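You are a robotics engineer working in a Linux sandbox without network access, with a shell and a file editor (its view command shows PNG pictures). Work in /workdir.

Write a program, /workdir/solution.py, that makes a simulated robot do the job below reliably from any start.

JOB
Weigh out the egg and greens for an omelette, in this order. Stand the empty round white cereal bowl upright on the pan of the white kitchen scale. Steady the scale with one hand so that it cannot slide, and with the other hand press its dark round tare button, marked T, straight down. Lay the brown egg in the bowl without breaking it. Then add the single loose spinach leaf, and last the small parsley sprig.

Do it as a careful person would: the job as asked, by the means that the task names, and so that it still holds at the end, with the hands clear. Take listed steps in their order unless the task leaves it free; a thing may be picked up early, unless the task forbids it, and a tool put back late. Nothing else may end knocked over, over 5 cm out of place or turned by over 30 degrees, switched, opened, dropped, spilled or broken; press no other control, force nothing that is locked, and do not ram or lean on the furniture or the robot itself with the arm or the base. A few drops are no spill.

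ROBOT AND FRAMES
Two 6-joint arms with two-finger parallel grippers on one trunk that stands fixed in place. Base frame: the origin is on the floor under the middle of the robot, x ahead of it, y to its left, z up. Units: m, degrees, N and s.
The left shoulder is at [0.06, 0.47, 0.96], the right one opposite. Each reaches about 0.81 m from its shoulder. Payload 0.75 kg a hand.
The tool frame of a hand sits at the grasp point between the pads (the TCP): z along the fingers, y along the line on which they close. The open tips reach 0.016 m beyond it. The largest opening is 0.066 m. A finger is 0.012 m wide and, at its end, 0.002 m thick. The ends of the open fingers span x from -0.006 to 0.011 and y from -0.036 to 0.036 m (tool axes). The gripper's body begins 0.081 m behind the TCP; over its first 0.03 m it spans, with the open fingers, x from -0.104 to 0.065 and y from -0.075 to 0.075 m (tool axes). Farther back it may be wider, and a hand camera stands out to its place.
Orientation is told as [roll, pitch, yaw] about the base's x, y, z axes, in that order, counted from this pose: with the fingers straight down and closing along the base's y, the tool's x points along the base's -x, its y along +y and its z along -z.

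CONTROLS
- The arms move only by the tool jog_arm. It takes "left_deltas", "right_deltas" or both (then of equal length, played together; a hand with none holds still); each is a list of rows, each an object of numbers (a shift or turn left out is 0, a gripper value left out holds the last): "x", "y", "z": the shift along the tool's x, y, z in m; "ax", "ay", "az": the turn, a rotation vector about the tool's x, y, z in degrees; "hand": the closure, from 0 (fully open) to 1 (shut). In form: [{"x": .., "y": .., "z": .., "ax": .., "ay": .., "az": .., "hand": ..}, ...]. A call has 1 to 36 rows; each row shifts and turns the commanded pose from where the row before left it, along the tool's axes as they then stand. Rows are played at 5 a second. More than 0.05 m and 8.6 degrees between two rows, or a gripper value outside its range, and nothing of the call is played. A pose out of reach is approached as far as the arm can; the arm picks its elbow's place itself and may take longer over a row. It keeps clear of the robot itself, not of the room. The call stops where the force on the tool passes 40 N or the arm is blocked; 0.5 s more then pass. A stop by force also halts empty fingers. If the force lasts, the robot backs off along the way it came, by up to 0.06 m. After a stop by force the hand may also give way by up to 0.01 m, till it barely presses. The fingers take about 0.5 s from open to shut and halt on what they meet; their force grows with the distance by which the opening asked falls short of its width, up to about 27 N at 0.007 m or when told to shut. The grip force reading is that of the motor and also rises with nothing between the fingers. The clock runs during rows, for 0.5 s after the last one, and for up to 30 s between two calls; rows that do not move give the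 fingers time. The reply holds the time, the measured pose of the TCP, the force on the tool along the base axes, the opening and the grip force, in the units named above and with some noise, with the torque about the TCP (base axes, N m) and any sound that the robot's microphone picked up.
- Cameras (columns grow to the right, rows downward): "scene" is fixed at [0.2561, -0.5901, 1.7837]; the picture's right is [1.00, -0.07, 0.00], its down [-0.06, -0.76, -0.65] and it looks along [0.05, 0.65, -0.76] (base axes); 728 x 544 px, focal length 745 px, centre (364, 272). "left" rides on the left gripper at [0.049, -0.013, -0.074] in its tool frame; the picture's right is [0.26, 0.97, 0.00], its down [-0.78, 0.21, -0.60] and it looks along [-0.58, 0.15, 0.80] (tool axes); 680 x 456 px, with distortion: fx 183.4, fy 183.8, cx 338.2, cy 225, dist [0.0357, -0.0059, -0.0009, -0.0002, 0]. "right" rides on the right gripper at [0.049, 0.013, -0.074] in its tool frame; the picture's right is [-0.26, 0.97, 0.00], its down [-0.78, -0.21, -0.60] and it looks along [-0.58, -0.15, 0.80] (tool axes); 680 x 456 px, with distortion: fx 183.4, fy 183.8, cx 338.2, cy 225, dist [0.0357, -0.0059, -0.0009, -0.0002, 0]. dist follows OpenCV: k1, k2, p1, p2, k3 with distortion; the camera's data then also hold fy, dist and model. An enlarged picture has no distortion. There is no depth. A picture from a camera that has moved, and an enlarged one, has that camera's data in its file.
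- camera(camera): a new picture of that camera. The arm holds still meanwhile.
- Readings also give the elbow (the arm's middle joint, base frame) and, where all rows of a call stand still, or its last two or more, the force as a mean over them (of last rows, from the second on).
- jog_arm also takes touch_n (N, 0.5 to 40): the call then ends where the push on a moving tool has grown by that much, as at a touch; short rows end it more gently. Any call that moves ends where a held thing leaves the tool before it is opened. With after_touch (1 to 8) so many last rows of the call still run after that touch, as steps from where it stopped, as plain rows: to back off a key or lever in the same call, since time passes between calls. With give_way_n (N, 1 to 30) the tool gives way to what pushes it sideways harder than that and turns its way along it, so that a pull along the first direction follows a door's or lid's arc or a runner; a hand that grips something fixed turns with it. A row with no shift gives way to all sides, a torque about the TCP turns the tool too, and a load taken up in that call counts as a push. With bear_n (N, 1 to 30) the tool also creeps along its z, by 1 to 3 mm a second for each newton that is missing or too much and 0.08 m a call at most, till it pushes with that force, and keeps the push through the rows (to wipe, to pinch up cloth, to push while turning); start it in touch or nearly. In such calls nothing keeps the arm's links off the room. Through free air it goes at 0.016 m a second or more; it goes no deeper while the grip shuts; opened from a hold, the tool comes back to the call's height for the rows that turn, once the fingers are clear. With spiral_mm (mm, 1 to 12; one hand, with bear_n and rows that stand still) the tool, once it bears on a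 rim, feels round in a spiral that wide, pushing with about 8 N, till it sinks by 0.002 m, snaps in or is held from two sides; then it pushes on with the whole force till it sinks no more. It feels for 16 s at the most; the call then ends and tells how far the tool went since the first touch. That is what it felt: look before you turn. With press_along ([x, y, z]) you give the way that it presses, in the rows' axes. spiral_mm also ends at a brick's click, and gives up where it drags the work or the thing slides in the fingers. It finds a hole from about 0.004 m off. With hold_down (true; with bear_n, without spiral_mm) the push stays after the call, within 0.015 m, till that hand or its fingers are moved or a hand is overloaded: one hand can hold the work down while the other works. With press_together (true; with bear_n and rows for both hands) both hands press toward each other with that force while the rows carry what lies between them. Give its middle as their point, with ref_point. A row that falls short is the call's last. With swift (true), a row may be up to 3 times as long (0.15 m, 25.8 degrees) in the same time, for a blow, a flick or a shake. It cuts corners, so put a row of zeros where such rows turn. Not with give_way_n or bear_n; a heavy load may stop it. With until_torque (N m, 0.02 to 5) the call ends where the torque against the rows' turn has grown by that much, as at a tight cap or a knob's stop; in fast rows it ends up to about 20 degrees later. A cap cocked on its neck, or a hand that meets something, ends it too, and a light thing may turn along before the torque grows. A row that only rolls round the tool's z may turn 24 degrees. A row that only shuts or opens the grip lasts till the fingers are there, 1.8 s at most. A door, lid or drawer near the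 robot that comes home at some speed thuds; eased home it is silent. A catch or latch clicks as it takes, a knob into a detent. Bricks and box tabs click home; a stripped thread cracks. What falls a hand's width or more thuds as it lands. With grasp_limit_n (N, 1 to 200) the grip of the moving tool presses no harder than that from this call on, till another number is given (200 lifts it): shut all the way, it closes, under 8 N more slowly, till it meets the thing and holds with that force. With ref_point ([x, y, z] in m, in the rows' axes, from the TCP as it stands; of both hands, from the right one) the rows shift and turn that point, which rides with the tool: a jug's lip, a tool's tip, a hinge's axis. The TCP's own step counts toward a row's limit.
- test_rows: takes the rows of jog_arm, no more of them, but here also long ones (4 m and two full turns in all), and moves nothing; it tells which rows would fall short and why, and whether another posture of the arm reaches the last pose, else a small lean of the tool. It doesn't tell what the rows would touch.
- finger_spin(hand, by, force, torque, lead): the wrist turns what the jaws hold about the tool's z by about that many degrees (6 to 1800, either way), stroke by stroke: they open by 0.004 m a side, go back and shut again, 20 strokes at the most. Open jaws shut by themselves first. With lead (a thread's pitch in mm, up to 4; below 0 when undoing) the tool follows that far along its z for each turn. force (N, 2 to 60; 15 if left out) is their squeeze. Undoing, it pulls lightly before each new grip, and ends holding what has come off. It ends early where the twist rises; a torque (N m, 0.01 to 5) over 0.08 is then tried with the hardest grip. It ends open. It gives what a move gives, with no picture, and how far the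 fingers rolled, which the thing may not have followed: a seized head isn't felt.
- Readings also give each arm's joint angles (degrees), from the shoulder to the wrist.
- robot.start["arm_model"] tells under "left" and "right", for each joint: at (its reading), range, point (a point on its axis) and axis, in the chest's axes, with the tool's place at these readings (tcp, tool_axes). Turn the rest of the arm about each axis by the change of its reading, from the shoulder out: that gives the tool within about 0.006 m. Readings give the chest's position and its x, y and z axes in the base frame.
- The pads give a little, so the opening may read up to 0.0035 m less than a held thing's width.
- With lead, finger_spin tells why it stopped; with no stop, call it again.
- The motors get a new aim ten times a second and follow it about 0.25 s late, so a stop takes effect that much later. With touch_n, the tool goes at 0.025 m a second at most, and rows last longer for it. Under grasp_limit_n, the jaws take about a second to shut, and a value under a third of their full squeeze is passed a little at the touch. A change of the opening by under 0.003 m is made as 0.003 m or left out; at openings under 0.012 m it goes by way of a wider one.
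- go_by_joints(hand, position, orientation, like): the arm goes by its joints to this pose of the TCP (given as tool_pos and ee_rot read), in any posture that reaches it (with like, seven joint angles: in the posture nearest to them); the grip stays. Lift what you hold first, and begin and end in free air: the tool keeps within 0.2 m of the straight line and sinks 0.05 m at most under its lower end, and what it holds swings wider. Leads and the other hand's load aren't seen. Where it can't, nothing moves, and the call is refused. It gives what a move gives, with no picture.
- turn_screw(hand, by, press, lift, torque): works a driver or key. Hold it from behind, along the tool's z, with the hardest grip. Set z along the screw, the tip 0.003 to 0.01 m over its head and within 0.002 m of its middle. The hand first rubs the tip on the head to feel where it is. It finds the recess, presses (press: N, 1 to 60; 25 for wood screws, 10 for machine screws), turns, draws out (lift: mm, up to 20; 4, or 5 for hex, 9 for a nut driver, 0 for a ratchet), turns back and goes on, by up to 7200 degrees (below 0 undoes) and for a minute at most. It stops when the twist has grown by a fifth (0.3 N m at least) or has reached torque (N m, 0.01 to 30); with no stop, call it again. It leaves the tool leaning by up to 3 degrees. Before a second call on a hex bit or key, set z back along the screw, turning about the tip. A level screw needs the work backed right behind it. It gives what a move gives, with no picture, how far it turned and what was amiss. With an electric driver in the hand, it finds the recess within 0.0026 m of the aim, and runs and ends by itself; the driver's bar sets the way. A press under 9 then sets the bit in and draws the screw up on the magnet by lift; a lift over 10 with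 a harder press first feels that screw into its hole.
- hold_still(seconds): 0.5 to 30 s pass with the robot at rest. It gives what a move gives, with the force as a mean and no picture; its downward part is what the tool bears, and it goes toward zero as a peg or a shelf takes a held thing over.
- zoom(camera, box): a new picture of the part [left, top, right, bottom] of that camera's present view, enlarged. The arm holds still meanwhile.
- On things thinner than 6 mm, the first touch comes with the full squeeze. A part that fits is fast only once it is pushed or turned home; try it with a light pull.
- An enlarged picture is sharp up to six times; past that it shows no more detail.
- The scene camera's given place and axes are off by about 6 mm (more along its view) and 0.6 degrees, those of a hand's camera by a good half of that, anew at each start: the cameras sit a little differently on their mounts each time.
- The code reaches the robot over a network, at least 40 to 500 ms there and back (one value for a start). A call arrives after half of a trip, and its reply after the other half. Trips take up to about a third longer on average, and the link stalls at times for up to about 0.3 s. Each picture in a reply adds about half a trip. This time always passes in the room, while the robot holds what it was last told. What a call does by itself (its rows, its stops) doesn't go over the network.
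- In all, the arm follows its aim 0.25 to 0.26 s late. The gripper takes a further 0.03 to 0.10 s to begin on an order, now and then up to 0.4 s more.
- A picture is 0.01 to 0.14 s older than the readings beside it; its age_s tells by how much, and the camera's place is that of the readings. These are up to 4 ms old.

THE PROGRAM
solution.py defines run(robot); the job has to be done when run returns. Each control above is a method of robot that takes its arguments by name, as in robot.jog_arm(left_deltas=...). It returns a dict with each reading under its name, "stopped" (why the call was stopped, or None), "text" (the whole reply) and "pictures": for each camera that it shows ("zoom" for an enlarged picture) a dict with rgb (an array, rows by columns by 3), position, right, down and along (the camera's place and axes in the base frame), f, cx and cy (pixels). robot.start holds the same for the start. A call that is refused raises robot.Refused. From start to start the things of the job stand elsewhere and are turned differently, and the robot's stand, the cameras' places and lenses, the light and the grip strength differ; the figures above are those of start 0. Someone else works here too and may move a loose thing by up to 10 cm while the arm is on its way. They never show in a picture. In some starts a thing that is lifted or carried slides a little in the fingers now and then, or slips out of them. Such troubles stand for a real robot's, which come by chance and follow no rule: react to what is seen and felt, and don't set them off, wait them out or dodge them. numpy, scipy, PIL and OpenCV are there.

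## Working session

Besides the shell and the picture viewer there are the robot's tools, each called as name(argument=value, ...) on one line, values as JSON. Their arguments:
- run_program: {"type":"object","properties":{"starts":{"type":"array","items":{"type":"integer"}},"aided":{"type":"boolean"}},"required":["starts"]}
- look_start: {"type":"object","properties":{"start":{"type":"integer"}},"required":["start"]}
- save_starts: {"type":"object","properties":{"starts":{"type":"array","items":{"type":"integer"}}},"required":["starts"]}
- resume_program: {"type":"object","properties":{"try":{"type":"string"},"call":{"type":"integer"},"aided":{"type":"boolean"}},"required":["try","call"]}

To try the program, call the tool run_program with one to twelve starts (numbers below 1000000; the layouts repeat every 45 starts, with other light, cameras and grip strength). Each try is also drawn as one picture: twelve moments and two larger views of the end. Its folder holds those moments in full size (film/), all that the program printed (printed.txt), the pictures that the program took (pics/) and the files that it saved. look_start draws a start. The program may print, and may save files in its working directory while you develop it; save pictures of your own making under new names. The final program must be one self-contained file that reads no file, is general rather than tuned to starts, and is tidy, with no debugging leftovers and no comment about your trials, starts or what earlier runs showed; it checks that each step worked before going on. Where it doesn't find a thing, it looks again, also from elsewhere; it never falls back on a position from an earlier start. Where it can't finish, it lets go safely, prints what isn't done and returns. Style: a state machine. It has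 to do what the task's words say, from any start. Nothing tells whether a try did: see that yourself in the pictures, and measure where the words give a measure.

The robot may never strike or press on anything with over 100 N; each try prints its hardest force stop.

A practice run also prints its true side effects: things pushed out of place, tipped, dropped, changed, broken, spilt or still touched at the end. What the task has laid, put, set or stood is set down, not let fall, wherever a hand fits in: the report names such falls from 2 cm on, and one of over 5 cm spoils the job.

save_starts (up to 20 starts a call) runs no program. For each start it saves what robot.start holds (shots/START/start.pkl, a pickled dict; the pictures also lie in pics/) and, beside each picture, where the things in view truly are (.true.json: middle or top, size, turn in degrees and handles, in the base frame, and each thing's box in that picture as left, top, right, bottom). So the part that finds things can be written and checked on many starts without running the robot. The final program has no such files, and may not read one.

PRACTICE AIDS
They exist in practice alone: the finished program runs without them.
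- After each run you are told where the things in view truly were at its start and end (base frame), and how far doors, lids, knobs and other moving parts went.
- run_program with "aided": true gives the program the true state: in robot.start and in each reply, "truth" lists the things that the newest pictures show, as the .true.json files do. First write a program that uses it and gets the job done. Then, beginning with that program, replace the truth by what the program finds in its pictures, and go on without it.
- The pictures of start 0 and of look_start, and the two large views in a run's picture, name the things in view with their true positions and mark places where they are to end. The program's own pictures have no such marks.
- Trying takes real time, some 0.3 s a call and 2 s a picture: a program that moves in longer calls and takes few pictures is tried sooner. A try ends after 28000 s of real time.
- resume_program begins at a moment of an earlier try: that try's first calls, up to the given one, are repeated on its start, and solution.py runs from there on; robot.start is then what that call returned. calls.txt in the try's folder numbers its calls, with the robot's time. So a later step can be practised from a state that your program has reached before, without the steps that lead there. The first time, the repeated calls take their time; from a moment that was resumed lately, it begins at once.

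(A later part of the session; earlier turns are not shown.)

View /tmp/e.png

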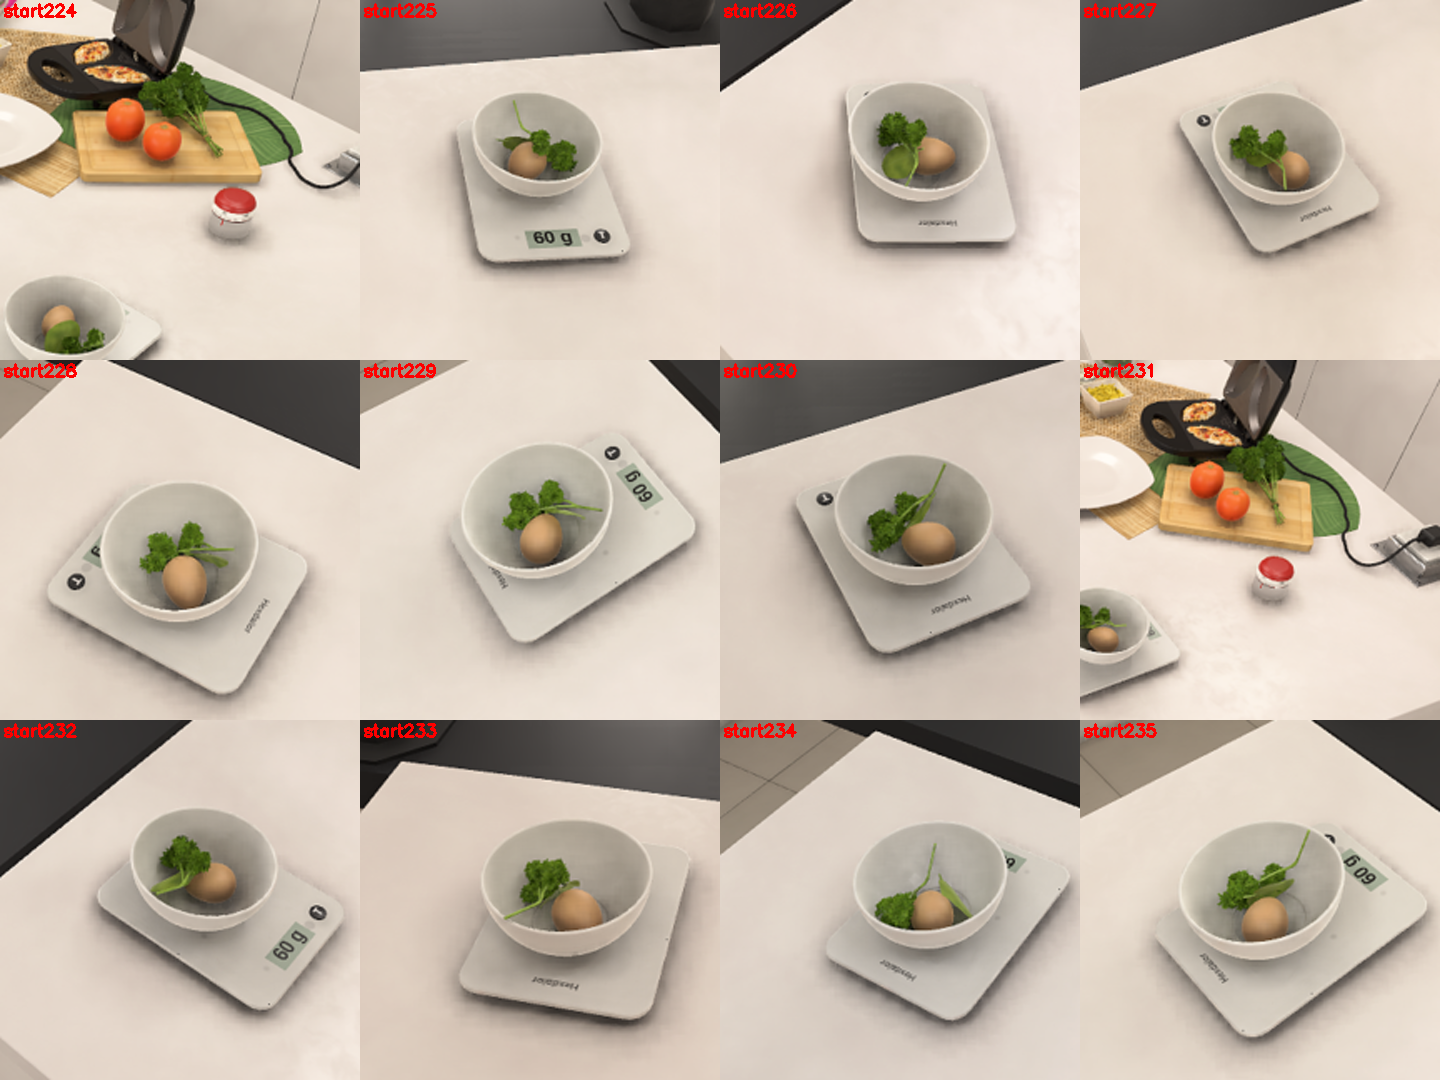

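run_program(starts=[236,237,238,239,240,241,242,243,244,245,246,247])

```text
start 236: the program ran to its end; ended at 271 s after 164 calls; force stops 0; side effects: none; picture: runs/043_start236/film.png
truly, at the start (base frame, m): cereal bowl middle [0.48, 0.2, 0.934], turned -90.0 degrees; kitchen scale pan top [0.48, -0.023, 0.918], turned 89.0 degrees; kitchen scale middle [0.498, -0.023, 0.909], turned 89.0 degrees; kitchen scale tare button middle [0.585, 0.03, 0.919], slid to -0.0 (shut 0.0, open 0.002); egg middle [0.517, -0.15, 0.919], turned -132.0 degrees; spinach leaf middle [0.319, -0.173, 0.904], turned -129.0 degrees; parsley sprig middle [0.345, 0.259, 0.921], turned 86.0 degrees
truly, at the end (base frame, m): cereal bowl middle [0.475, -0.046, 0.952], turned -106.0 degrees; kitchen scale pan top [0.48, -0.023, 0.918], turned 89.0 degrees; kitchen scale middle [0.498, -0.023, 0.909], turned 89.0 degrees; kitchen scale tare button middle [0.585, 0.03, 0.919], slid to -0.0 (shut 0.0, open 0.002); egg middle [0.488, -0.036, 0.945], turned -32.0 degrees; spinach leaf middle [0.456, -0.038, 0.946], turned -90.0 degrees; parsley sprig middle [0.463, -0.049, 0.961], turned 78.0 degrees; china garlic spoon middle [0.635, 0.645, 0.916], turned -59.0 degrees
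truly, parts that move: kitchen scale tare button slides from 0 (shut) to 2 (open) mm: -0 at the start, -0 to 2 on the way, -0 at the end; top right island drawer slides from 0 (shut) to 475 (open) mm: 0 at the start, 0 to 0 on the way, 0 at the end; dial turns from 0 (shut) to 355 (open) degrees: 0 at the start, 0 to 0 on the way, 0 at the end; second right island drawer slides from 0 (shut) to 475 (open) mm: 0 at the start, 0 to 0 on the way, 0 at the end; third right island drawer slides from 0 (shut) to 475 (open) mm: 0 at the start, 0 to 0 on the way, 0 at the end
All done.

start 237: the program ran to its end; ended at 568 s after 303 calls; force stops 0; side effects: none; picture: runs/043_start237/film.png
truly, at the start (base frame, m): cereal bowl middle [0.426, 0.329, 0.934], turned 23.0 degrees; kitchen scale pan top [0.564, 0.067, 0.918], turned -91.0 degrees; kitchen scale middle [0.546, 0.067, 0.909], turned -91.0 degrees; kitchen scale tare button middle [0.459, 0.013, 0.919], slid to -0.0 (shut 0.0, open 0.002); egg middle [0.504, -0.144, 0.919], turned -146.0 degrees; spinach leaf middle [0.361, -0.159, 0.904], turned 55.0 degrees; parsley sprig middle [0.37, 0.102, 0.921], turned -112.0 degrees
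truly, at the end (base frame, m): cereal bowl middle [0.568, 0.067, 0.952], turned -9.0 degrees; kitchen scale pan top [0.564, 0.066, 0.918], turned -90.0 degrees; kitchen scale middle [0.546, 0.066, 0.909], turned -90.0 degrees; kitchen scale tare button middle [0.46, 0.012, 0.919], slid to -0.0 (shut 0.0, open 0.002); egg middle [0.576, 0.057, 0.945], turned -141.0 degrees; spinach leaf middle [0.579, 0.083, 0.945], turned 152.0 degrees; parsley sprig middle [0.533, 0.053, 0.971], turned -140.0 degrees
truly, parts that move: kitchen scale tare button slides from 0 (shut) to 2 (open) mm: -0 at the start, -0 to 2 on the way, -0 at the end; top right island drawer slides from 0 (shut) to 475 (open) mm: 0 at the start, 0 to 0 on the way, 0 at the end; dial turns from 0 (shut) to 355 (open) degrees: 0 at the start, 0 to 0 on the way, 0 at the end; second right island drawer slides from 0 (shut) to 475 (open) mm: 0 at the start, 0 to 0 on the way, 0 at the end
While adding the spinach leaf: the left arm was stopped in row 17 (left hand): the held thing left the tool.
While adding the spinach leaf: the left arm was stopped in row 3 (left hand): the held thing left the tool.
While adding the spinach leaf: the left arm was stopped in row 3 (left hand): the held thing left the tool.
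While adding the parsley sprig: the left arm was stopped in row 5 (left hand): the held thing left the tool.
All done.

start 238: the program ran to its end; ended at 533 s after 390 calls; force stops 0; side effects: none; picture: runs/043_start238/film.png
truly, at the start (base frame, m): cereal bowl middle [0.45, 0.202, 0.934], turned -7.0 degrees; kitchen scale pan top [0.471, -0.048, 0.918], turned 180.0 degrees; kitchen scale middle [0.471, -0.03, 0.909], turned 180.0 degrees; kitchen scale tare button middle [0.416, 0.056, 0.919], slid to -0.0 (shut 0.0, open 0.002); egg middle [0.299, -0.203, 0.919], turned -22.0 degrees; spinach leaf middle [0.318, -0.077, 0.904], turned -102.0 degrees; parsley sprig middle [0.296, 0.261, 0.921], turned 171.0 degrees; top right island drawer middle [0.477, 0.07, 0.779], slid to 0.0 (shut 0.0, open 0.475)
truly, at the end (base frame, m): cereal bowl middle [0.466, -0.059, 0.952], turned -23.0 degrees; kitchen scale pan top [0.471, -0.048, 0.918], turned -180.0 degrees; kitchen scale middle [0.471, -0.03, 0.909], turned -180.0 degrees; kitchen scale tare button middle [0.416, 0.056, 0.919], slid to -0.0 (shut 0.0, open 0.002); egg middle [0.476, -0.048, 0.945], turned -48.0 degrees; spinach leaf middle [0.449, -0.057, 0.954], turned -138.0 degrees; parsley sprig middle [0.457, -0.067, 0.962], turned 101.0 degrees; square dinner plate middle [0.659, 0.503, 0.914], turned -83.0 degrees
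truly, parts that move: kitchen scale tare button slides from 0 (shut) to 2 (open) mm: -0 at the start, -0 to 2 on the way, -0 at the end; top right island drawer slides from 0 (shut) to 475 (open) mm: 0 at the start, 0 to 0 on the way, 0 at the end; dial turns from 0 (shut) to 355 (open) degrees: 0 at the start, 0 to 0 on the way, 0 at the end; second right island drawer slides from 0 (shut) to 475 (open) mm: 0 at the start, 0 to 0 on the way, 0 at the end; third right island drawer slides from 0 (shut) to 475 (open) mm: 0 at the start, 0 to 0 on the way, 0 at the end
While adding the spinach leaf: the right arm was stopped in row 4 (right hand): the held thing left the tool.
While adding the spinach leaf: the right arm was stopped in row 4 (right hand): the held thing left the tool.
While adding the spinach leaf: the right arm was stopped in row 4 (right hand): the held thing left the tool.
While adding the spinach leaf: the right arm was stopped in row 4 (right hand): the held thing left the tool.
While adding the spinach leaf: the right arm was stopped in row 4 (right hand): the held thing left the tool.
While adding the spinach leaf: the right arm was stopped in row 4 (right hand): the held thing left the tool.
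While adding the spinach leaf: the right arm was stopped in row 1 (right hand): the held thing left the tool.
While adding the spinach leaf: the right arm was stopped in row 4 (right hand): the held thing left the tool.
While adding the spinach leaf: the right arm was stopped in row 4 (right hand): the held thing left the tool.
While adding the spinach leaf: the right arm was stopped in row 5 (right hand): the held thing left the tool.
All done.

start 239: the program ran to its end; ended at 237 s after 151 calls; force stops 0; side effects: none; picture: runs/043_start239/film.png
truly, at the start (base frame, m): cereal bowl middle [0.357, 0.302, 0.934], turned -149.0 degrees; kitchen scale pan top [0.476, 0.008, 0.918], turned -90.0 degrees; kitchen scale middle [0.458, 0.008, 0.909], turned -90.0 degrees; kitchen scale tare button middle [0.372, -0.048, 0.919], slid to -0.0 (shut 0.0, open 0.002); egg middle [0.401, -0.177, 0.919], turned -111.0 degrees; spinach leaf middle [0.427, -0.144, 0.904], turned 70.0 degrees; parsley sprig middle [0.297, 0.131, 0.921], turned -89.0 degrees; top right island drawer middle [0.477, 0.02, 0.779], slid to 0.0 (shut 0.0, open 0.475)
truly, at the end (base frame, m): cereal bowl middle [0.48, -0.009, 0.952], turned -168.0 degrees; kitchen scale pan top [0.476, 0.008, 0.918], turned -90.0 degrees; kitchen scale middle [0.458, 0.008, 0.909], turned -90.0 degrees; kitchen scale tare button middle [0.372, -0.048, 0.919], slid to -0.0 (shut 0.0, open 0.002); egg middle [0.489, 0.004, 0.945], turned -79.0 degrees; spinach leaf middle [0.475, -0.019, 0.948], turned 49.0 degrees; parsley sprig middle [0.455, 0.003, 0.967], turned -147.0 degrees; square dinner plate middle [0.659, 0.452, 0.914], turned -83.0 degrees; china salt spoon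 middle [0.636, 0.669, 0.916], turned -57.0 degrees
truly, parts that move: kitchen scale tare button slides from 0 (shut) to 2 (open) mm: -0 at the start, -0 to 2 on the way, -0 at the end; top right island drawer slides from 0 (shut) to 475 (open) mm: 0 at the start, 0 to 0 on the way, 0 at the end; second right island drawer slides from 0 (shut) to 475 (open) mm: 0 at the start, 0 to 0 on the way, 0 at the end; dial turns from 0 (shut) to 355 (open) degrees: 0 at the start, 0 to 0 on the way, 0 at the end
All done.

start 240: the program ran to its end; ended at 402 s after 201 calls; force stops 0; side effects: none; picture: runs/043_start240/film.png
truly, at the start (base frame, m): cereal bowl middle [0.481, 0.144, 0.934], turned -73.0 degrees; kitchen scale pan top [0.535, -0.078, 0.918], turned -103.0 degrees; kitchen scale middle [0.517, -0.074, 0.909], turned -103.0 degrees; kitchen scale tare button middle [0.421, -0.108, 0.919], slid to -0.0 (shut 0.0, open 0.002); egg middle [0.511, -0.246, 0.919], turned 112.0 degrees; spinach leaf middle [0.313, -0.157, 0.904], turned 14.0 degrees; parsley sprig middle [0.327, 0.107, 0.921], turned -117.0 degrees
truly, at the end (base frame, m): cereal bowl middle [0.536, -0.084, 0.952], turned -110.0 degrees; kitchen scale pan top [0.535, -0.078, 0.918], turned -103.0 degrees; kitchen scale middle [0.517, -0.074, 0.909], turned -103.0 degrees; kitchen scale tare button middle [0.421, -0.108, 0.919], slid to -0.0 (shut 0.0, open 0.002); egg middle [0.549, -0.073, 0.945], turned 126.0 degrees; spinach leaf middle [0.517, -0.105, 0.949], turned 1.0 degrees; parsley sprig middle [0.553, -0.092, 0.977], turned 175.0 degrees; china garlic spoon middle [0.635, 0.645, 0.916], turned -59.0 degrees
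truly, parts that move: kitchen scale tare button slides from 0 (shut) to 2 (open) mm: -0 at the start, -0 to 2 on the way, -0 at the end; top right island drawer slides from 0 (shut) to 475 (open) mm: 0 at the start, 0 to 0 on the way, 0 at the end; second right island drawer slides from 0 (shut) to 475 (open) mm: 0 at the start, 0 to 0 on the way, 0 at the end; dial turns from 0 (shut) to 355 (open) degrees: 0 at the start, 0 to 0 on the way, 0 at the end; third right island drawer slides from 0 (shut) to 475 (open) mm: 0 at the start, 0 to 0 on the way, 0 at the end
All done.

start 241: the program ran to its end; ended at 354 s after 216 calls; force stops 0; side effects: none; picture: runs/043_start241/film.png
truly, at the start (base frame, m): cereal bowl middle [0.478, 0.307, 0.934], turned 89.0 degrees; kitchen scale pan top [0.502, 0.057, 0.918], turned 162.0 degrees; kitchen scale middle [0.508, 0.074, 0.909], turned 162.0 degrees; kitchen scale tare button middle [0.482, 0.173, 0.919], slid to -0.0 (shut 0.0, open 0.002); egg middle [0.542, -0.167, 0.919], turned 112.0 degrees; spinach leaf middle [0.331, -0.203, 0.904], turned -81.0 degrees; parsley sprig middle [0.318, 0.173, 0.921], turned 75.0 degrees
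truly, at the end (base frame, m): cereal bowl middle [0.497, 0.051, 0.952], turned 67.0 degrees; kitchen scale pan top [0.503, 0.057, 0.918], turned 162.0 degrees; kitchen scale middle [0.508, 0.074, 0.909], turned 162.0 degrees; kitchen scale tare button middle [0.482, 0.173, 0.919], slid to -0.0 (shut 0.0, open 0.002); egg middle [0.503, 0.043, 0.945], turned 55.0 degrees; spinach leaf middle [0.473, 0.063, 0.957], turned -36.0 degrees; parsley sprig middle [0.535, 0.052, 0.982], turned 37.0 degrees
truly, parts that move: kitchen scale tare button slides from 0 (shut) to 2 (open) mm: -0 at the start, -0 to 2 on the way, -0 at the end; top right island drawer slides from 0 (shut) to 475 (open) mm: 0 at the start, 0 to 0 on the way, 0 at the end; dial turns from 0 (shut) to 355 (open) degrees: 0 at the start, 0 to 0 on the way, 0 at the end; second right island drawer slides from 0 (shut) to 475 (open) mm: 0 at the start, 0 to 0 on the way, 0 at the end
All done.

start 242: the program ran to its end; ended at 297 s after 161 calls; force stops 0; side effects: none; picture: runs/043_start242/film.png
truly, at the start (base frame, m): cereal bowl middle [0.48, 0.25, 0.934], turned -90.0 degrees; kitchen scale pan top [0.406, 0.059, 0.918], turned -82.0 degrees; kitchen scale middle [0.388, 0.057, 0.909], turned -82.0 degrees; kitchen scale tare button middle [0.31, -0.009, 0.919], slid to -0.0 (shut 0.0, open 0.002); egg middle [0.524, -0.13, 0.919], turned 79.0 degrees; spinach leaf middle [0.419, -0.101, 0.904], turned -65.0 degrees; parsley sprig middle [0.313, 0.259, 0.921], turned 63.0 degrees
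truly, at the end (base frame, m): cereal bowl middle [0.414, 0.046, 0.952], turned -114.0 degrees; kitchen scale pan top [0.406, 0.059, 0.918], turned -82.0 degrees; kitchen scale middle [0.388, 0.057, 0.909], turned -82.0 degrees; kitchen scale tare button middle [0.31, -0.009, 0.919], slid to -0.0 (shut 0.0, open 0.002); egg middle [0.423, 0.056, 0.945], turned 140.0 degrees; spinach leaf middle [0.419, 0.024, 0.946], turned 176.0 degrees; parsley sprig middle [0.388, 0.03, 0.971], turned -111.0 degrees
truly, parts that move: kitchen scale tare button slides from 0 (shut) to 2 (open) mm: -0 at the start, -0 to 2 on the way, -0 at the end; top right island drawer slides from 0 (shut) to 475 (open) mm: 0 at the start, 0 to 0 on the way, 0 at the end; second right island drawer slides from 0 (shut) to 475 (open) mm: 0 at the start, 0 to 0 on the way, 0 at the end; dial turns from 0 (shut) to 355 (open) degrees: 0 at the start, 0 to 0 on the way, 0 at the end
All done.

start 243: the program ran to its end; ended at 329 s after 219 calls; force stops 0; side effects: none; picture: runs/043_start243/film.png
truly, at the start (base frame, m): cereal bowl middle [0.403, 0.34, 0.934], turned -25.0 degrees; kitchen scale pan top [0.503, 0.065, 0.918], turned -165.0 degrees; kitchen scale middle [0.498, 0.082, 0.909], turned -165.0 degrees; kitchen scale tare button middle [0.423, 0.151, 0.919], slid to -0.0 (shut 0.0, open 0.002); egg middle [0.371, -0.271, 0.919], turned 2.0 degrees; spinach leaf middle [0.29, -0.185, 0.904], turned -166.0 degrees; parsley sprig middle [0.27, 0.052, 0.921], turned -175.0 degrees
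truly, at the end (base frame, m): cereal bowl middle [0.504, 0.055, 0.952], turned -51.0 degrees; kitchen scale pan top [0.503, 0.065, 0.918], turned -165.0 degrees; kitchen scale middle [0.498, 0.082, 0.909], turned -165.0 degrees; kitchen scale tare button middle [0.423, 0.151, 0.919], slid to -0.0 (shut 0.0, open 0.002); egg middle [0.51, 0.043, 0.945], turned 49.0 degrees; spinach leaf middle [0.508, 0.079, 0.946], turned 33.0 degrees; parsley sprig middle [0.469, 0.039, 0.971], turned -132.0 degrees; china garlic spoon middle [0.585, 0.645, 0.916], turned -59.0 degrees; square dinner plate middle [0.659, 0.453, 0.914], turned -83.0 degrees; china salt spoon middle [0.635, 0.669, 0.916], turned -57.0 degrees
truly, parts that move: kitchen scale tare button slides from 0 (shut) to 2 (open) mm: -0 at the start, -0 to 2 on the way, -0 at the end; top right island drawer slides from 0 (shut) to 475 (open) mm: 0 at the start, 0 to 0 on the way, 0 at the end; dial turns from 0 (shut) to 355 (open) degrees: 0 at the start, 0 to 0 on the way, 0 at the end; second right island drawer slides from 0 (shut) to 475 (open) mm: 0 at the start, 0 to 0 on the way, 0 at the end; third right island drawer slides from 0 (shut) to 475 (open) mm: 0 at the start, 0 to 0 on the way, 0 at the end
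All done.

start 244: the program ran to its end; ended at 305 s after 188 calls; force stops 0; side effects: none; picture: runs/043_start244/film.png
truly, at the start (base frame, m): cereal bowl middle [0.366, 0.208, 0.934], turned -148.0 degrees; kitchen scale pan top [0.468, -0.11, 0.918], turned -90.0 degrees; kitchen scale middle [0.45, -0.11, 0.909], turned -90.0 degrees; kitchen scale tare button middle [0.364, -0.165, 0.919], slid to -0.0 (shut 0.0, open 0.002); egg middle [0.405, -0.225, 0.919], turned -142.0 degrees; spinach leaf middle [0.272, -0.188, 0.904], turned -36.0 degrees; parsley sprig middle [0.265, -0.03, 0.921], turned 84.0 degrees; top right island drawer middle [0.477, -0.08, 0.779], slid to 0.0 (shut 0.0, open 0.475)
truly, at the end (base frame, m): cereal bowl middle [0.475, -0.106, 0.952], turned 171.0 degrees; kitchen scale pan top [0.468, -0.11, 0.918], turned -90.0 degrees; kitchen scale middle [0.45, -0.11, 0.909], turned -90.0 degrees; kitchen scale tare button middle [0.364, -0.165, 0.919], slid to -0.0 (shut 0.0, open 0.002); egg middle [0.49, -0.093, 0.945], turned 163.0 degrees; spinach leaf middle [0.459, -0.078, 0.941], turned -165.0 degrees; parsley sprig middle [0.458, -0.11, 0.968], turned 117.0 degrees; china garlic spoon middle [0.585, 0.545, 0.916], turned -59.0 degrees; china salt spoon middle [0.635, 0.569, 0.916], turned -57.0 degrees; mushroom slice middle [0.659, 0.636, 0.955], turned -180.0 degrees; mushroom slice middle [0.667, 0.634, 0.962], turned -27.0 degrees; square dinner plate middle [0.659, 0.353, 0.914], turned -83.0 degrees; mushroom slice middle [0.658, 0.669, 0.953], turned -144.0 degrees
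truly, parts that move: kitchen scale tare button slides from 0 (shut) to 2 (open) mm: -0 at the start, -0 to 2 on the way, -0 at the end; top right island drawer slides from 0 (shut) to 475 (open) mm: 0 at the start, 0 to 0 on the way, 0 at the end; dial turns from 0 (shut) to 355 (open) degrees: 0 at the start, 0 to 0 on the way, 0 at the end; second right island drawer slides from 0 (shut) to 475 (open) mm: 0 at the start, 0 to 0 on the way, 0 at the end
All done.

start 245: the program ran to its end; ended at 437 s after 180 calls; force stops 0; side effects: none; picture: runs/043_start245/film.png
truly, at the start (base frame, m): cereal bowl middle [0.43, 0.1, 0.934], turned -90.0 degrees; kitchen scale pan top [0.474, -0.132, 0.918], turned 94.0 degrees; kitchen scale middle [0.492, -0.131, 0.909], turned 94.0 degrees; kitchen scale tare button middle [0.574, -0.07, 0.919], slid to -0.0 (shut 0.0, open 0.002); egg middle [0.385, -0.334, 0.919], turned 11.0 degrees; spinach leaf middle [0.257, -0.294, 0.904], turned 120.0 degrees; parsley sprig middle [0.279, 0.009, 0.921], turned 166.0 degrees; top right island drawer middle [0.477, -0.08, 0.779], slid to 0.0 (shut 0.0, open 0.475)
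truly, at the end (base frame, m): cereal bowl middle [0.456, -0.128, 0.952], turned -110.0 degrees; kitchen scale pan top [0.474, -0.132, 0.918], turned 94.0 degrees; kitchen scale middle [0.492, -0.131, 0.909], turned 94.0 degrees; kitchen scale tare button middle [0.574, -0.07, 0.919], slid to -0.0 (shut 0.0, open 0.002); egg middle [0.462, -0.12, 0.945], turned -40.0 degrees; spinach leaf middle [0.441, -0.138, 0.951], turned -24.0 degrees; parsley sprig middle [0.434, -0.129, 0.972], turned 55.0 degrees; china garlic spoon middle [0.585, 0.545, 0.916], turned -59.0 degrees; china salt spoon middle [0.635, 0.569, 0.916], turned -57.0 degrees; mushroom slice middle [0.659, 0.636, 0.955], turned -180.0 degrees; mushroom slice middle [0.667, 0.634, 0.962], turned -27.0 degrees; square dinner plate middle [0.659, 0.353, 0.914], turned -83.0 degrees; mushroom slice middle [0.658, 0.669, 0.953], turned -144.0 degrees; mushroom slice middle [0.684, 0.629, 0.952], turned -15.0 degrees
truly, parts that move: kitchen scale tare button slides from 0 (shut) to 2 (open) mm: -0 at the start, -0 to 2 on the way, -0 at the end; top right island drawer slides from 0 (shut) to 475 (open) mm: 0 at the start, 0 to 0 on the way, 0 at the end; dial turns from 0 (shut) to 355 (open) degrees: 0 at the start, 0 to 0 on the way, 0 at the end
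While adding the parsley sprig: the right arm was stopped in row 31 (right hand): the held thing left the tool.
All done.

start 246: the program ran to its end; ended at 251 s after 159 calls; force stops 0; side effects: none; picture: runs/043_start246/film.png
truly, at the start (base frame, m): cereal bowl middle [0.417, 0.177, 0.934], turned -91.0 degrees; kitchen scale pan top [0.468, -0.01, 0.918], turned -90.0 degrees; kitchen scale middle [0.45, -0.01, 0.909], turned -90.0 degrees; kitchen scale tare button middle [0.364, -0.065, 0.919], slid to -0.0 (shut 0.0, open 0.002); egg middle [0.464, -0.194, 0.919], turned 75.0 degrees; spinach leaf middle [0.373, -0.231, 0.904], turned -57.0 degrees; parsley sprig middle [0.277, 0.156, 0.921], turned 84.0 degrees; top right island drawer middle [0.477, 0.02, 0.779], slid to 0.0 (shut 0.0, open 0.475)
truly, at the end (base frame, m): cereal bowl middle [0.465, -0.015, 0.952], turned -100.0 degrees; kitchen scale pan top [0.468, -0.01, 0.918], turned -90.0 degrees; kitchen scale middle [0.45, -0.01, 0.909], turned -90.0 degrees; kitchen scale tare button middle [0.364, -0.065, 0.919], slid to -0.0 (shut 0.0, open 0.002); egg middle [0.477, -0.002, 0.945], turned 136.0 degrees; spinach leaf middle [0.442, -0.01, 0.948], turned -78.0 degrees; parsley sprig middle [0.455, -0.022, 0.961], turned 95.0 degrees; china garlic spoon middle [0.585, 0.645, 0.916], turned -59.0 degrees; square dinner plate middle [0.659, 0.452, 0.914], turned -83.0 degrees; china salt spoon middle [0.636, 0.669, 0.916], turned -57.0 degrees
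truly, parts that move: kitchen scale tare button slides from 0 (shut) to 2 (open) mm: -0 at the start, -0 to 2 on the way, -0 at the end; top right island drawer slides from 0 (shut) to 475 (open) mm: 0 at the start, 0 to 0 on the way, 0 at the end; second right island drawer slides from 0 (shut) to 475 (open) mm: 0 at the start, 0 to 0 on the way, 0 at the end; dial turns from 0 (shut) to 355 (open) degrees: 0 at the start, 0 to 0 on the way, 0 at the end
All done.

start 247: the program ran to its end; ended at 244 s after 165 calls; force stops 0; side effects: none; picture: runs/043_start247/film.png
truly, at the start (base frame, m): cereal bowl middle [0.399, 0.29, 0.934], turned 19.0 degrees; kitchen scale pan top [0.512, -0.042, 0.918], turned -83.0 degrees; kitchen scale middle [0.494, -0.044, 0.909], turned -83.0 degrees; kitchen scale tare button middle [0.415, -0.109, 0.919], slid to -0.0 (shut 0.0, open 0.002); egg middle [0.42, -0.207, 0.919], turned -132.0 degrees; spinach leaf middle [0.298, -0.116, 0.904], turned 63.0 degrees; parsley sprig middle [0.284, 0.008, 0.921], turned -4.0 degrees
truly, at the end (base frame, m): cereal bowl middle [0.504, -0.052, 0.952], turned -20.0 degrees; kitchen scale pan top [0.512, -0.042, 0.918], turned -83.0 degrees; kitchen scale middle [0.494, -0.044, 0.909], turned -83.0 degrees; kitchen scale tare button middle [0.415, -0.109, 0.919], slid to -0.0 (shut 0.0, open 0.002); egg middle [0.513, -0.038, 0.945], turned -66.0 degrees; spinach leaf middle [0.504, -0.072, 0.941], turned 9.0 degrees; parsley sprig middle [0.517, -0.049, 0.982], turned -8.0 degrees; china garlic spoon middle [0.585, 0.595, 0.916], turned -59.0 degrees; square dinner plate middle [0.659, 0.403, 0.914], turned -83.0 degrees; china salt spoon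 middle [0.635, 0.619, 0.916], turned -57.0 degrees
truly, parts that move: kitchen scale tare button slides from 0 (shut) to 2 (open) mm: -0 at the start, -0 to 2 on the way, -0 at the end; top right island drawer slides from 0 (shut) to 475 (open) mm: 0 at the start, 0 to 0 on the way, 0 at the end; dial turns from 0 (shut) to 355 (open) degrees: 0 at the start, 0 to 0 on the way, 0 at the end; second right island drawer slides from 0 (shut) to 475 (open) mm: 0 at the start, 0 to 0 on the way, 0 at the end
All done.
```

```bash
cd /workdir; sed -n 1,8p runs/043_start238/calls.txt | cut -c1-250; echo ...; sed -n 135,215p runs/043_start238/calls.txt | cut -c1-200; ls runs/043_start238/pics/*.png | tr '\n' ' ' | sed 's#runs/043_start238/pics/##g'
```

```text
1 1.4 s zoom
2 4.6 s jog_arm
3 8.4 s jog_arm
4 8.6 s zoom
5 10.2 s jog_arm
6 10.4 s zoom
7 10.8 s zoom
8 15.2 s jog_arm
...
135 203.6 s jog_arm
136 205.0 s jog_arm
137 205.8 s jog_arm
138 206.7 s jog_arm
139 207.5 s jog_arm
140 208.3 s jog_arm
141 209.1 s jog_arm
142 210.0 s jog_arm
143 212.2 s jog_arm
144 214.0 s jog_arm
145 215.2 s jog_arm
146 216.1 s jog_arm
147 217.3 s jog_arm
148 219.1 s jog_arm
149 220.5 s jog_arm
150 220.6 s zoom
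151 224.0 s jog_arm
152 224.1 s zoom
153 226.2 s jog_arm
154 226.3 s zoom
155 227.6 s jog_arm
156 228.8 s jog_arm
157 230.1 s jog_arm
158 230.9 s jog_arm
159 231.7 s jog_arm
160 232.5 s jog_arm
161 233.4 s jog_arm
162 234.2 s jog_arm
163 235.1 s jog_arm
164 237.7 s jog_arm
165 239.6 s jog_arm
166 240.8 s jog_arm
167 241.6 s jog_arm
168 242.8 s jog_arm
169 244.7 s jog_arm
170 245.9 s jog_arm
171 246.0 s zoom
172 249.6 s jog_arm
173 249.7 s zoom
174 251.1 s jog_arm
175 251.2 s zoom
176 252.5 s jog_arm
177 253.7 s jog_arm
178 255.0 s jog_arm
179 255.8 s jog_arm
180 256.6 s jog_arm
181 257.4 s jog_arm
182 258.2 s jog_arm
183 259.1 s jog_arm
184 261.3 s jog_arm
185 262.1 s jog_arm
186 263.4 s jog_arm
187 264.3 s jog_arm
188 266.3 s jog_arm
189 267.5 s jog_arm
190 268.3 s jog_arm
191 269.5 s jog_arm
192 271.4 s jog_arm
193 272.6 s jog_arm
194 272.7 s zoom
195 276.1 s jog_arm
196 276.2 s zoom
197 277.8 s jog_arm
198 277.9 s zoom
199 279.3 s jog_arm
200 280.5 s jog_arm
201 281.7 s jog_arm
202 282.5 s jog_arm
203 283.4 s jog_arm
204 284.2 s jog_arm
205 285.0 s jog_arm
206 285.8 s jog_arm
207 286.7 s jog_arm
208 287.5 s jog_arm
209 289.7 s jog_arm
210 292.1 s jog_arm
211 293.3 s jog_arm
212 294.1 s jog_arm
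213 295.3 s jog_arm
214 297.2 s jog_arm
215 298.7 s jog_arm
000_left.png 000_right.png 000_scene.png 001_zoom.png 005_zoom.png 007_zoom.png 008_zoom.png 012_zoom.png 015_zoom.png 017_zoom.png 020_zoom.png 022_zoom.png 025_zoom.png 034_zoom.png 037_zoom.png 050_zoom.png 054_zoom.png 055_zoom.png 072_zoom.png 094_zoom.png 098_zoom.png 100_zoom.png 103_zoom.png 105_zoom.png 115_zoom.png 126_zoom.png 128_zoom.png 130_zoom.png 132_zoom.png 154_zoom.png 156_zoom.png 158_zoom.png 177_zoom.png 179_zoom.png 181_zoom.png 200_zoom.png 202_zoom.png 204_zoom.png 225_zoom.png 227_zoom.png 229_zoom.png 248_zoom.png 250_zoom.png 253_zoom.png 271_zoom.png 273_zoom.png 275_zoom.png 298_zoom.png 301_zoom.png 303_zoom.png 322_zoom.png 324_zoom.png 326_zoom.png 347_zoom.png 349_zoom.png 351_zoom.png 370_zoom.png 372_zoom.png 374_zoom.png 391_zoom.png 401_zoom.png 404_zoom.png 406_zoom.png 408_zoom.png 418_zoom.png 432_zoom.png 
```

```bash
cd /workdir && cat src/30_plan.py | sed -n 1,330p
```

```text
# ---------------------------------------------------------------- room for the hand

# Rail, motor, camera and wrist of the gripper, in tool axes.
GRIPPER_BOXES = (((-0.030, -0.075, -0.101), (0.030, 0.075, -0.073)),
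                 ((-0.115, -0.027, -0.134), (-0.050, 0.027, -0.083)),
                 ((0.038, -0.030, -0.094), (0.065, 0.030, -0.069)),
                 ((-0.030, -0.030, -0.230), (0.030, 0.030, -0.110)))
ROOMY = 0.012
RELAY_COST = 6.0
WORST_COST = 40.0


def box_surface(low, high, spacing):
    ticks = [np.linspace(a, b, int(np.ceil((b - a) / spacing)) + 1) for a, b in zip(low, high)]
    points = np.stack(np.meshgrid(*ticks), -1).reshape(-1, len(low))
    return points[np.any((points == low) | (points == high), 1)]


@lru_cache(maxsize=None)
def gripper_surface(opening_mm, spacing=0.007):
    """Points on the gripper, in tool axes."""
    parts = [box_surface(low, high, 1.3 * spacing) for low, high in GRIPPER_BOXES]
    for back in np.arange(0.0, 0.086, 0.7 * spacing):
        middle = np.interp(back, [0.0, 0.06], [TIP_MIDDLE, 0.0])
        half = np.interp(back, [0.0, 0.03, 0.06], [TIP_HALF_WIDTH, 0.016, 0.028])
        thick = np.interp(back, [0.0, 0.02, 0.046, 0.06], [0.003, 0.011, 0.022, 0.026])
        section = box_surface((middle - half, 0.0), (middle + half, thick), spacing) + [0.0, opening_mm / 2000]
        parts += [at(section * [1, side], TIP - back) for side in (-1, 1)]
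    return np.vstack(parts)


@lru_cache(maxsize=None)
def wall_distances():
    """Distance from the bowl's wall for each millimetre of radius and height."""
    wall = np.vstack([np.linspace(a, b, 12) for a, b in zip(BOWL_WALL, BOWL_WALL[1:])])
    grid = np.stack(np.meshgrid(*[np.arange(140) * 0.001] * 2, indexing="ij"), -1)
    return norm(grid[:, :, None] - wall).min(-1) - WALL_HALF


def bowl_balls(foot):
    spokes = heading(degrees(0, 345, 15))
    return np.vstack([np.c_[foot + at(radius * spokes, z), np.full(len(spokes), 0.005)] for radius, z in BOWL_WALL[1:]])


def arm_balls(arm, pose, opening=0.0):
    """Balls that cover an arm's gripper and forearm at the pose, with room to spare."""
    elbow, wrist, _ = arm_points(arm.side, arm.joints_for(pose))
    hand = pose.carry(gripper_surface(round(1000 * opening), 0.022))
    return np.vstack([np.c_[hand, np.full(len(hand), 0.02)], np.c_[np.linspace(wrist, elbow, 8), np.full(8, 0.06)]])


def in_hand(pose, balls):
    return np.c_[pose.local(balls[:, :3]), balls[:, 3]]


def lowest_tip(axes):
    """The point of the shut fingertips, in tool axes, that first meets a level surface."""
    corners = np.array([[TIP_MIDDLE + x * TIP_HALF_WIDTH, y * 0.002, TIP] for x, y in product((-1, 1), repeat=2)])
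    heights = corners @ axes[2]
    return np.average(corners, 0, np.exp((heights.min() - heights) / 0.0007))


@dataclass
class Room:
    """What stands on the counter.

    The fingertips may touch whatever is no higher than floor. The bowl counts as larger by berth.
    """
    scale: Scale
    bowl: np.ndarray
    balls: np.ndarray
    floor: float = COUNTER
    berth: float = 0.0

    def also(self, balls):
        return replace(self, balls=np.vstack([self.balls, balls]))

    def distance(self, points, tips=False):
        beyond = np.concatenate([np.abs(self.scale.local(points)) - SCALE_HALF, points[..., 2:] - SCALE_TOP], -1)
        scale = norm(np.maximum(beyond, 0)) + np.minimum(beyond.max(-1), 0)
        distance = np.minimum(points[..., 2] - COUNTER + tips, scale + tips * (self.floor >= SCALE_TOP))
        if self.bowl is not None:
            offset = points - self.bowl
            radius, height = np.clip(np.rint([1000 * norm(offset[..., :2]), 1000 * offset[..., 2]]), 0, 139).astype(int)
            distance = np.minimum(distance, wall_distances()[radius, height] - self.berth)
        if len(self.balls):
            flat = points.reshape(-1, 3)
            gaps = (cdist(flat, self.balls[:, :3]) - self.balls[:, 3]).min(1)
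            distance = np.minimum(distance, gaps.reshape(distance.shape))
        return distance

    def gap(self, balls, tips=False):
        return np.min(self.distance(balls[..., :3], tips) - balls[..., 3], -1)

    def clearance(self, pose, opening, touching=True):
        local = gripper_surface(round(1000 * opening), 0.007 if touching else 0.012)
        points = pose.carry(local)
        top = max(SCALE_TOP + BOWL_HEIGHT, np.max(self.balls[:, 2] + self.balls[:, 3], initial=0.0))
        near = points[:, 2] < top + 0.04
        return np.min(self.distance(points[near], touching & (local[near, 2] > TIP - 0.025)), initial=0.04)

    def crowding(self, pose, opening):
        """The cost of coming down to the pose so near to other things."""
        least = ROOMY
        for height in (0.0, 0.02, 0.045):
            least = min(least, self.clearance(pose.shifted(height * UP), opening))
            if least < 0.001:
                return np.inf
        return ((ROOMY - least) / 0.005) ** 2


# ---------------------------------------------------------------- choosing poses

@dataclass
class Choice:
    """A pose for an arm, the opening with which it goes there, and what speaks against it."""
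    cost: float
    arm: Arm = None
    pose: Pose = None
    opening: float = 0.0
    detail: object = None

    def __bool__(self):
        return bool(self.cost < WORST_COST)


def cheapest(choices):
    return min(choices, key=lambda choice: choice.cost, default=Choice(np.inf))


def strain(arm, points, axes, laden=False):
    """The cost of stretching the arm to the poses."""
    stretch = norm(points - HAND * axes[..., 2] - arm.shoulder - arm.shift)
    easy, unit, most = (0.555, 0.011, 0.587) if laden else (0.56, 0.02, 0.605)
    return np.where(stretch < most, (np.maximum(stretch - easy, 0) / unit) ** 2.5, np.inf)


def choose(arm, room, points, axes, costs, openings, further=None, laden=False):
    """The cheapest pose that the arm reaches with room for its hand; its detail is its index."""
    costs = costs + strain(arm, points, axes, laden)
    openings = np.broadcast_to(openings, costs.shape)
    best = Choice(WORST_COST)
    for k in np.argsort(costs):
        if costs[k] >= best.cost - 0.05:
            break
        pose = Pose(points[k], axes[k])
        if not arm.reaches(pose):
            continue
        cost = costs[k] + room.crowding(pose, openings[k])
        if further and cost < best.cost:
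            cost += further(k, pose)
        if cost < best.cost:
            best = Choice(cost, arm, pose, float(openings[k]), k)
    return best


def stances(outward, spins, leans, swerves=(0.0,)):
    """Tool axes that lean about the bearing outward and are spun about the fingers; and their three angles."""
    angles = [(spin, lean, swerve) for spin, lean, swerve in product(spins, leans, swerves) if lean or not swerve]
    axes = [tool_axes(outward + swerve + spin, lean, outward + swerve) for spin, lean, swerve in angles]
    return np.array(axes), *np.transpose(angles)


def plan_touch(arm, room, points, costs, lean_scale, grain, further=None):
    """A pose in which the shut fingertips come down on one of the points; its detail is that one's index."""
    axes, spins, leans, swerves = stances(arm.outward(points[0]), degrees(-120, 120, 30 * grain),
                                          degrees(0, 56, 4 * grain), degrees(-60, 60, 15 * grain))
    tips = np.array([a @ lowest_tip(a) for a in axes])
    costs = np.add.outer(costs, (leans / lean_scale) ** 2 + 0.15 * spins ** 2 + 0.3 * swerves ** 2)
    best = choose(arm, replace(room, floor=SCALE_TOP, berth=0.004), (points[:, None] - tips).reshape(-1, 3),
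                  np.tile(axes, (len(points), 1, 1)), costs.ravel(), 0.0, further)
    return replace(best, detail=best.detail // len(axes)) if best else best


# Places on the scale's casing, off its pan, for the steadying hand; and what speaks against each.
STEADY_PLACES = np.array([[0.090, -0.064], [0.072, -0.068], [-0.105, 0.052], [-0.105, -0.052], [-0.105, 0.0]])
STEADY_COSTS = np.array([0.0, 0.3, 3.0, 3.0, 3.5])


def plan_press(arm, room):
    return plan_touch(arm, room, at(room.scale.place(BUTTON), BUTTON_TOP)[None], np.zeros(1), np.radians(16), 1)


def plan_tare(arms, room, steady_costs):
    """The pressing arm's pose, with the steadying arm's as its detail."""
    places = at(room.scale.place(STEADY_PLACES), SCALE_TOP)
    plans = []
    for presser, holder in (arms, arms[::-1]):
        press = plan_press(presser, room)
        if press.cost < cheapest(plans).cost and press:
            beside = room.also(arm_balls(presser, press.pose))
            steady = plan_touch(holder, beside, places, steady_costs, np.radians(35), 2)
            plans.append(replace(press, cost=press.cost + steady.cost, detail=steady))
    return cheapest(plans)


def plan_food_grasp(arm, room, food, seen, bias=0.0):
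    """A grasp across the food; its detail is the width that the fingers should find."""
    options = []
    tilts = [tilt for tilt in degrees(-24, 24, 8) if food.tilt_cost * tilt ** 2 < 5]
    for swing, place in product(degrees(-90, 80, 10), food.grips):
        along, across = heading(seen.angle + swing), heading(seen.angle + swing + np.pi / 2)
        offsets = seen.outline - seen.xy
        strip = offsets[np.abs(offsets @ along - place) < 0.009] @ across
        cost = food.turn_cost * swing ** 2 + (place / 0.025) ** 2
        if len(strip) < 20 or np.ptp(strip) > 0.058 or cost > 8:
            continue
        width = np.ptp(strip)
        grip = at(seen.xy + place * along + (strip.min() + strip.max()) / 2 * across, seen.floor + food.middle)
        cost += (max(width - 0.043, 0) / 0.008) ** 2 + (max(0.026 - width, 0) / 0.005) ** 2
        for facing in (seen.angle + swing, seen.angle + swing + np.pi):
            spin = wrap(facing - arm.outward(seen.xy))
            for lean, tilt in product(degrees(-45, 45, 7.5), tilts):
                axes = rot_z(facing) @ rot_x(tilt + bias) @ rot_y(-lean) @ FINGERS_DOWN
                if food is SPINACH:
                    # Only the lowest part of the fingertips gets hold of the leaf's edge.
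                    point = at(grip, seen.floor) - axes @ lowest_tip(axes) - 0.006 * at(axes[:, 2], 0.0)
                else:
                    point = grip - axes @ [TIP_MIDDLE, 0.0, TIP - food.bite]
                opening = min(width + 0.022, FULL_OPENING)
                tip_drop = axes[2] @ [TIP_MIDDLE, 0.0, TIP] - np.abs(axes[2, :2]) @ [TIP_HALF_WIDTH, opening / 2]
                point[2] = max(point[2], seen.floor + 0.001 - tip_drop)
                leaning = min(food.lean_cost * lean ** 2, 12 + 4 * lean ** 2)
                awkward = leaning + food.tilt_cost * tilt ** 2 + 0.05 * spin ** 4
                options.append((point, axes, cost + awkward, opening, width))
    if not options:
        return Choice(np.inf)
    points, axes, costs, openings, widths = map(np.array, zip(*options))
    best = choose(arm, replace(room, floor=seen.floor), points, axes, costs, openings)
    return replace(best, detail=widths[best.detail]) if best else best


RIM_GRIP = np.array([0.0693, 0.053])
RIM_LEAN = np.radians(16)
RIM_SAG = np.radians(6)
RIM_OPENING = 0.042


def rim_pose(arm, foot, inward, lean):
    """Fingers astride the bowl's wall, at the place from which its middle lies toward the bearing inward."""
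    sideways = -np.pi / 2 if arm.side == "left" else np.pi / 2
    axes = tool_axes(inward + sideways, lean, inward)
    return Pose(foot + at(-RIM_GRIP[0] * heading(inward), RIM_GRIP[1]) - TIP_MIDDLE * axes[:, 0], axes)


def plan_rim(arm, room, feet, costs, lean, further=None):
    """A hold on the rim of the bowl standing at one of the feet; its detail is that foot."""
    swerves = degrees(-60, 60, 15)
    poses = [rim_pose(arm, foot, arm.outward(foot) + swerve, lean) for foot in feet for swerve in swerves]
    best = choose(arm, replace(room, bowl=None), np.array([pose.point for pose in poses]),
                  np.array([pose.axes for pose in poses]), np.add.outer(costs, swerves ** 2).ravel(), RIM_OPENING,
                  further and (lambda k, _: further(k // len(swerves))), laden=True)
    return replace(best, detail=feet[best.detail // len(swerves)]) if best else best


def plan_release(arm, room, food, load, opening):
    """Where in the bowl to let go of the food, whose balls load gives in tool axes: as low as it goes."""
    outward = arm.outward(room.bowl)
    axes, spins, leans, _ = stances(outward, degrees(-150, 150, 30), degrees(0, 54, 6))
    offsets = (rings(0.006, 0.011, 0.016) if food is EGG else rings(0.010, 0.020, 0.030)) @ rot_z(outward)[:2, :2].T
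    middle = np.average(load[:, :3], 0, load[:, 3] ** 2)
    middles = np.repeat(room.bowl + at(offsets, BOWL_HEIGHT + 0.05), len(axes), 0)
    axes = np.tile(axes, (len(offsets), 1, 1))
    costs = np.tile(2 * leans ** 2 + 0.1 * spins ** 2, len(offsets))
    near = np.isfinite(strain(arm, at(middles, room.bowl[2] + 0.02) - axes @ middle, axes))
    middles, axes, costs = middles[near], axes[near], costs[near]
    if not len(costs):
        return Choice(np.inf)
    spread = np.einsum("nij,bj->nbi", axes, load[:, :3] - middle)
    inside = replace(room, balls=room.balls[norm(room.balls[:, :2] - room.bowl[:2]) < RIM_RADIUS])
    for _ in range(10):
        middles[:, 2] -= np.maximum((inside.distance(middles[:, None] + spread) - load[:, 3]).min(1), 0)
    if food is EGG:
        # At the far side of the bowl's floor, where it leaves room for the greens.
        costs = costs + np.minimum((norm(middles[:, :2] - room.bowl[:2] - 0.016 * heading(outward)) / 0.009) ** 2, 3.0)
    lifts = np.array([0.0, 0.003, 0.007] if food is EGG else [0.0, 0.005, 0.010, 0.016])
    middles = (middles + lifts[:, None, None] * UP).reshape(-1, 3)
    axes, costs = np.tile(axes, (len(lifts), 1, 1)), np.add.outer(300 * lifts, costs).ravel()
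    height = np.maximum(middles[:, 2] - room.bowl[2] - BOWL_FLOOR - food.middle, 0)
    costs += (height / (0.005 if food is EGG else 0.011)) ** 2
    return choose(arm, room, middles - axes @ middle, axes, costs, opening)


def reach_cost(arm, bowl):
    """Roughly what it costs the arm to lay something in the bowl; far out, its leaning hand meets the rim."""
    distance = arm.distance(bowl)
    return (max(distance - 0.565, 0) / 0.03) ** 2 + (max(distance - 0.622, 0) / 0.008) ** 2


def plan_bowl_on_pan(arm, arms, room, foods):
    """The bowl on the pan, as near its middle as reaching it, the button and its inside allows."""
    offsets = rings(0.011, 0.022, 0.033, count=12)
    feet = at(room.scale.place(PAN) + offsets, SCALE_TOP)
    costs = (norm(offsets) / 0.012) ** 2 + 12 * (norm(offsets) > 0.025)
    for k, foot in enumerate(feet):
        handed_on = RELAY_COST + min(reach_cost(other, foot) for other in arms)
        for seen in foods:
            direct = min(reach_cost(other, foot) + (max(other.distance(seen.xy) - 0.57, 0) / 0.04) ** 2
                         for other in arms)
            costs[k] += 0.6 * min(direct, handed_on)

    @lru_cache(maxsize=None)
    def pressing(k):
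        return min(min(plan_press(other, replace(room, bowl=feet[k])).cost for other in arms), 20)

    return plan_rim(arm, room, feet, costs - costs.min(), RIM_LEAN + RIM_SAG, pressing)


def taring_cost(arms, room, foods):
    """What it will cost to tare the scale once the bowl stands on it."""
    bowl = cheapest(plan_bowl_on_pan(arm, arms, room, foods) for arm in arms)
    tare = bowl and plan_tare(arms, replace(room, bowl=bowl.detail), STEADY_COSTS)
    return min(tare.cost, WORST_COST)


def spots_within(hull, margin):
    grid = np.stack(np.meshgrid(np.arange(*WORK_AREA[:, 0], 0.015), np.arange(-0.25, 0.25, 0.015)), -1).reshape(-1, 2)
    return grid[np.all(grid @ hull.equations[:, :2].T + hull.equations[:, 2] < -margin, 1)]


def plan_bowl_relay(giver, taker, room, hull):
    """A place on the counter or the scale from which the other arm can take the bowl on."""
    spots = spots_within(hull, FOOT_RADIUS)
    on_scale = np.all(np.abs(room.scale.local(spots) - PAN) < PAN_HALF - FOOT_RADIUS + 0.006, 1)
    feet, costs = [], []
    for foot in at(spots, np.where(on_scale, SCALE_TOP, COUNTER))[taker.distance(spots) < 0.69]:
        gap = replace(room, bowl=None, floor=foot[2]).gap(bowl_balls(foot), True)
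        if gap > 0.004:
            feet.append(foot)
            costs.append((max(0.02 - gap, 0) / 0.008) ** 2)
```

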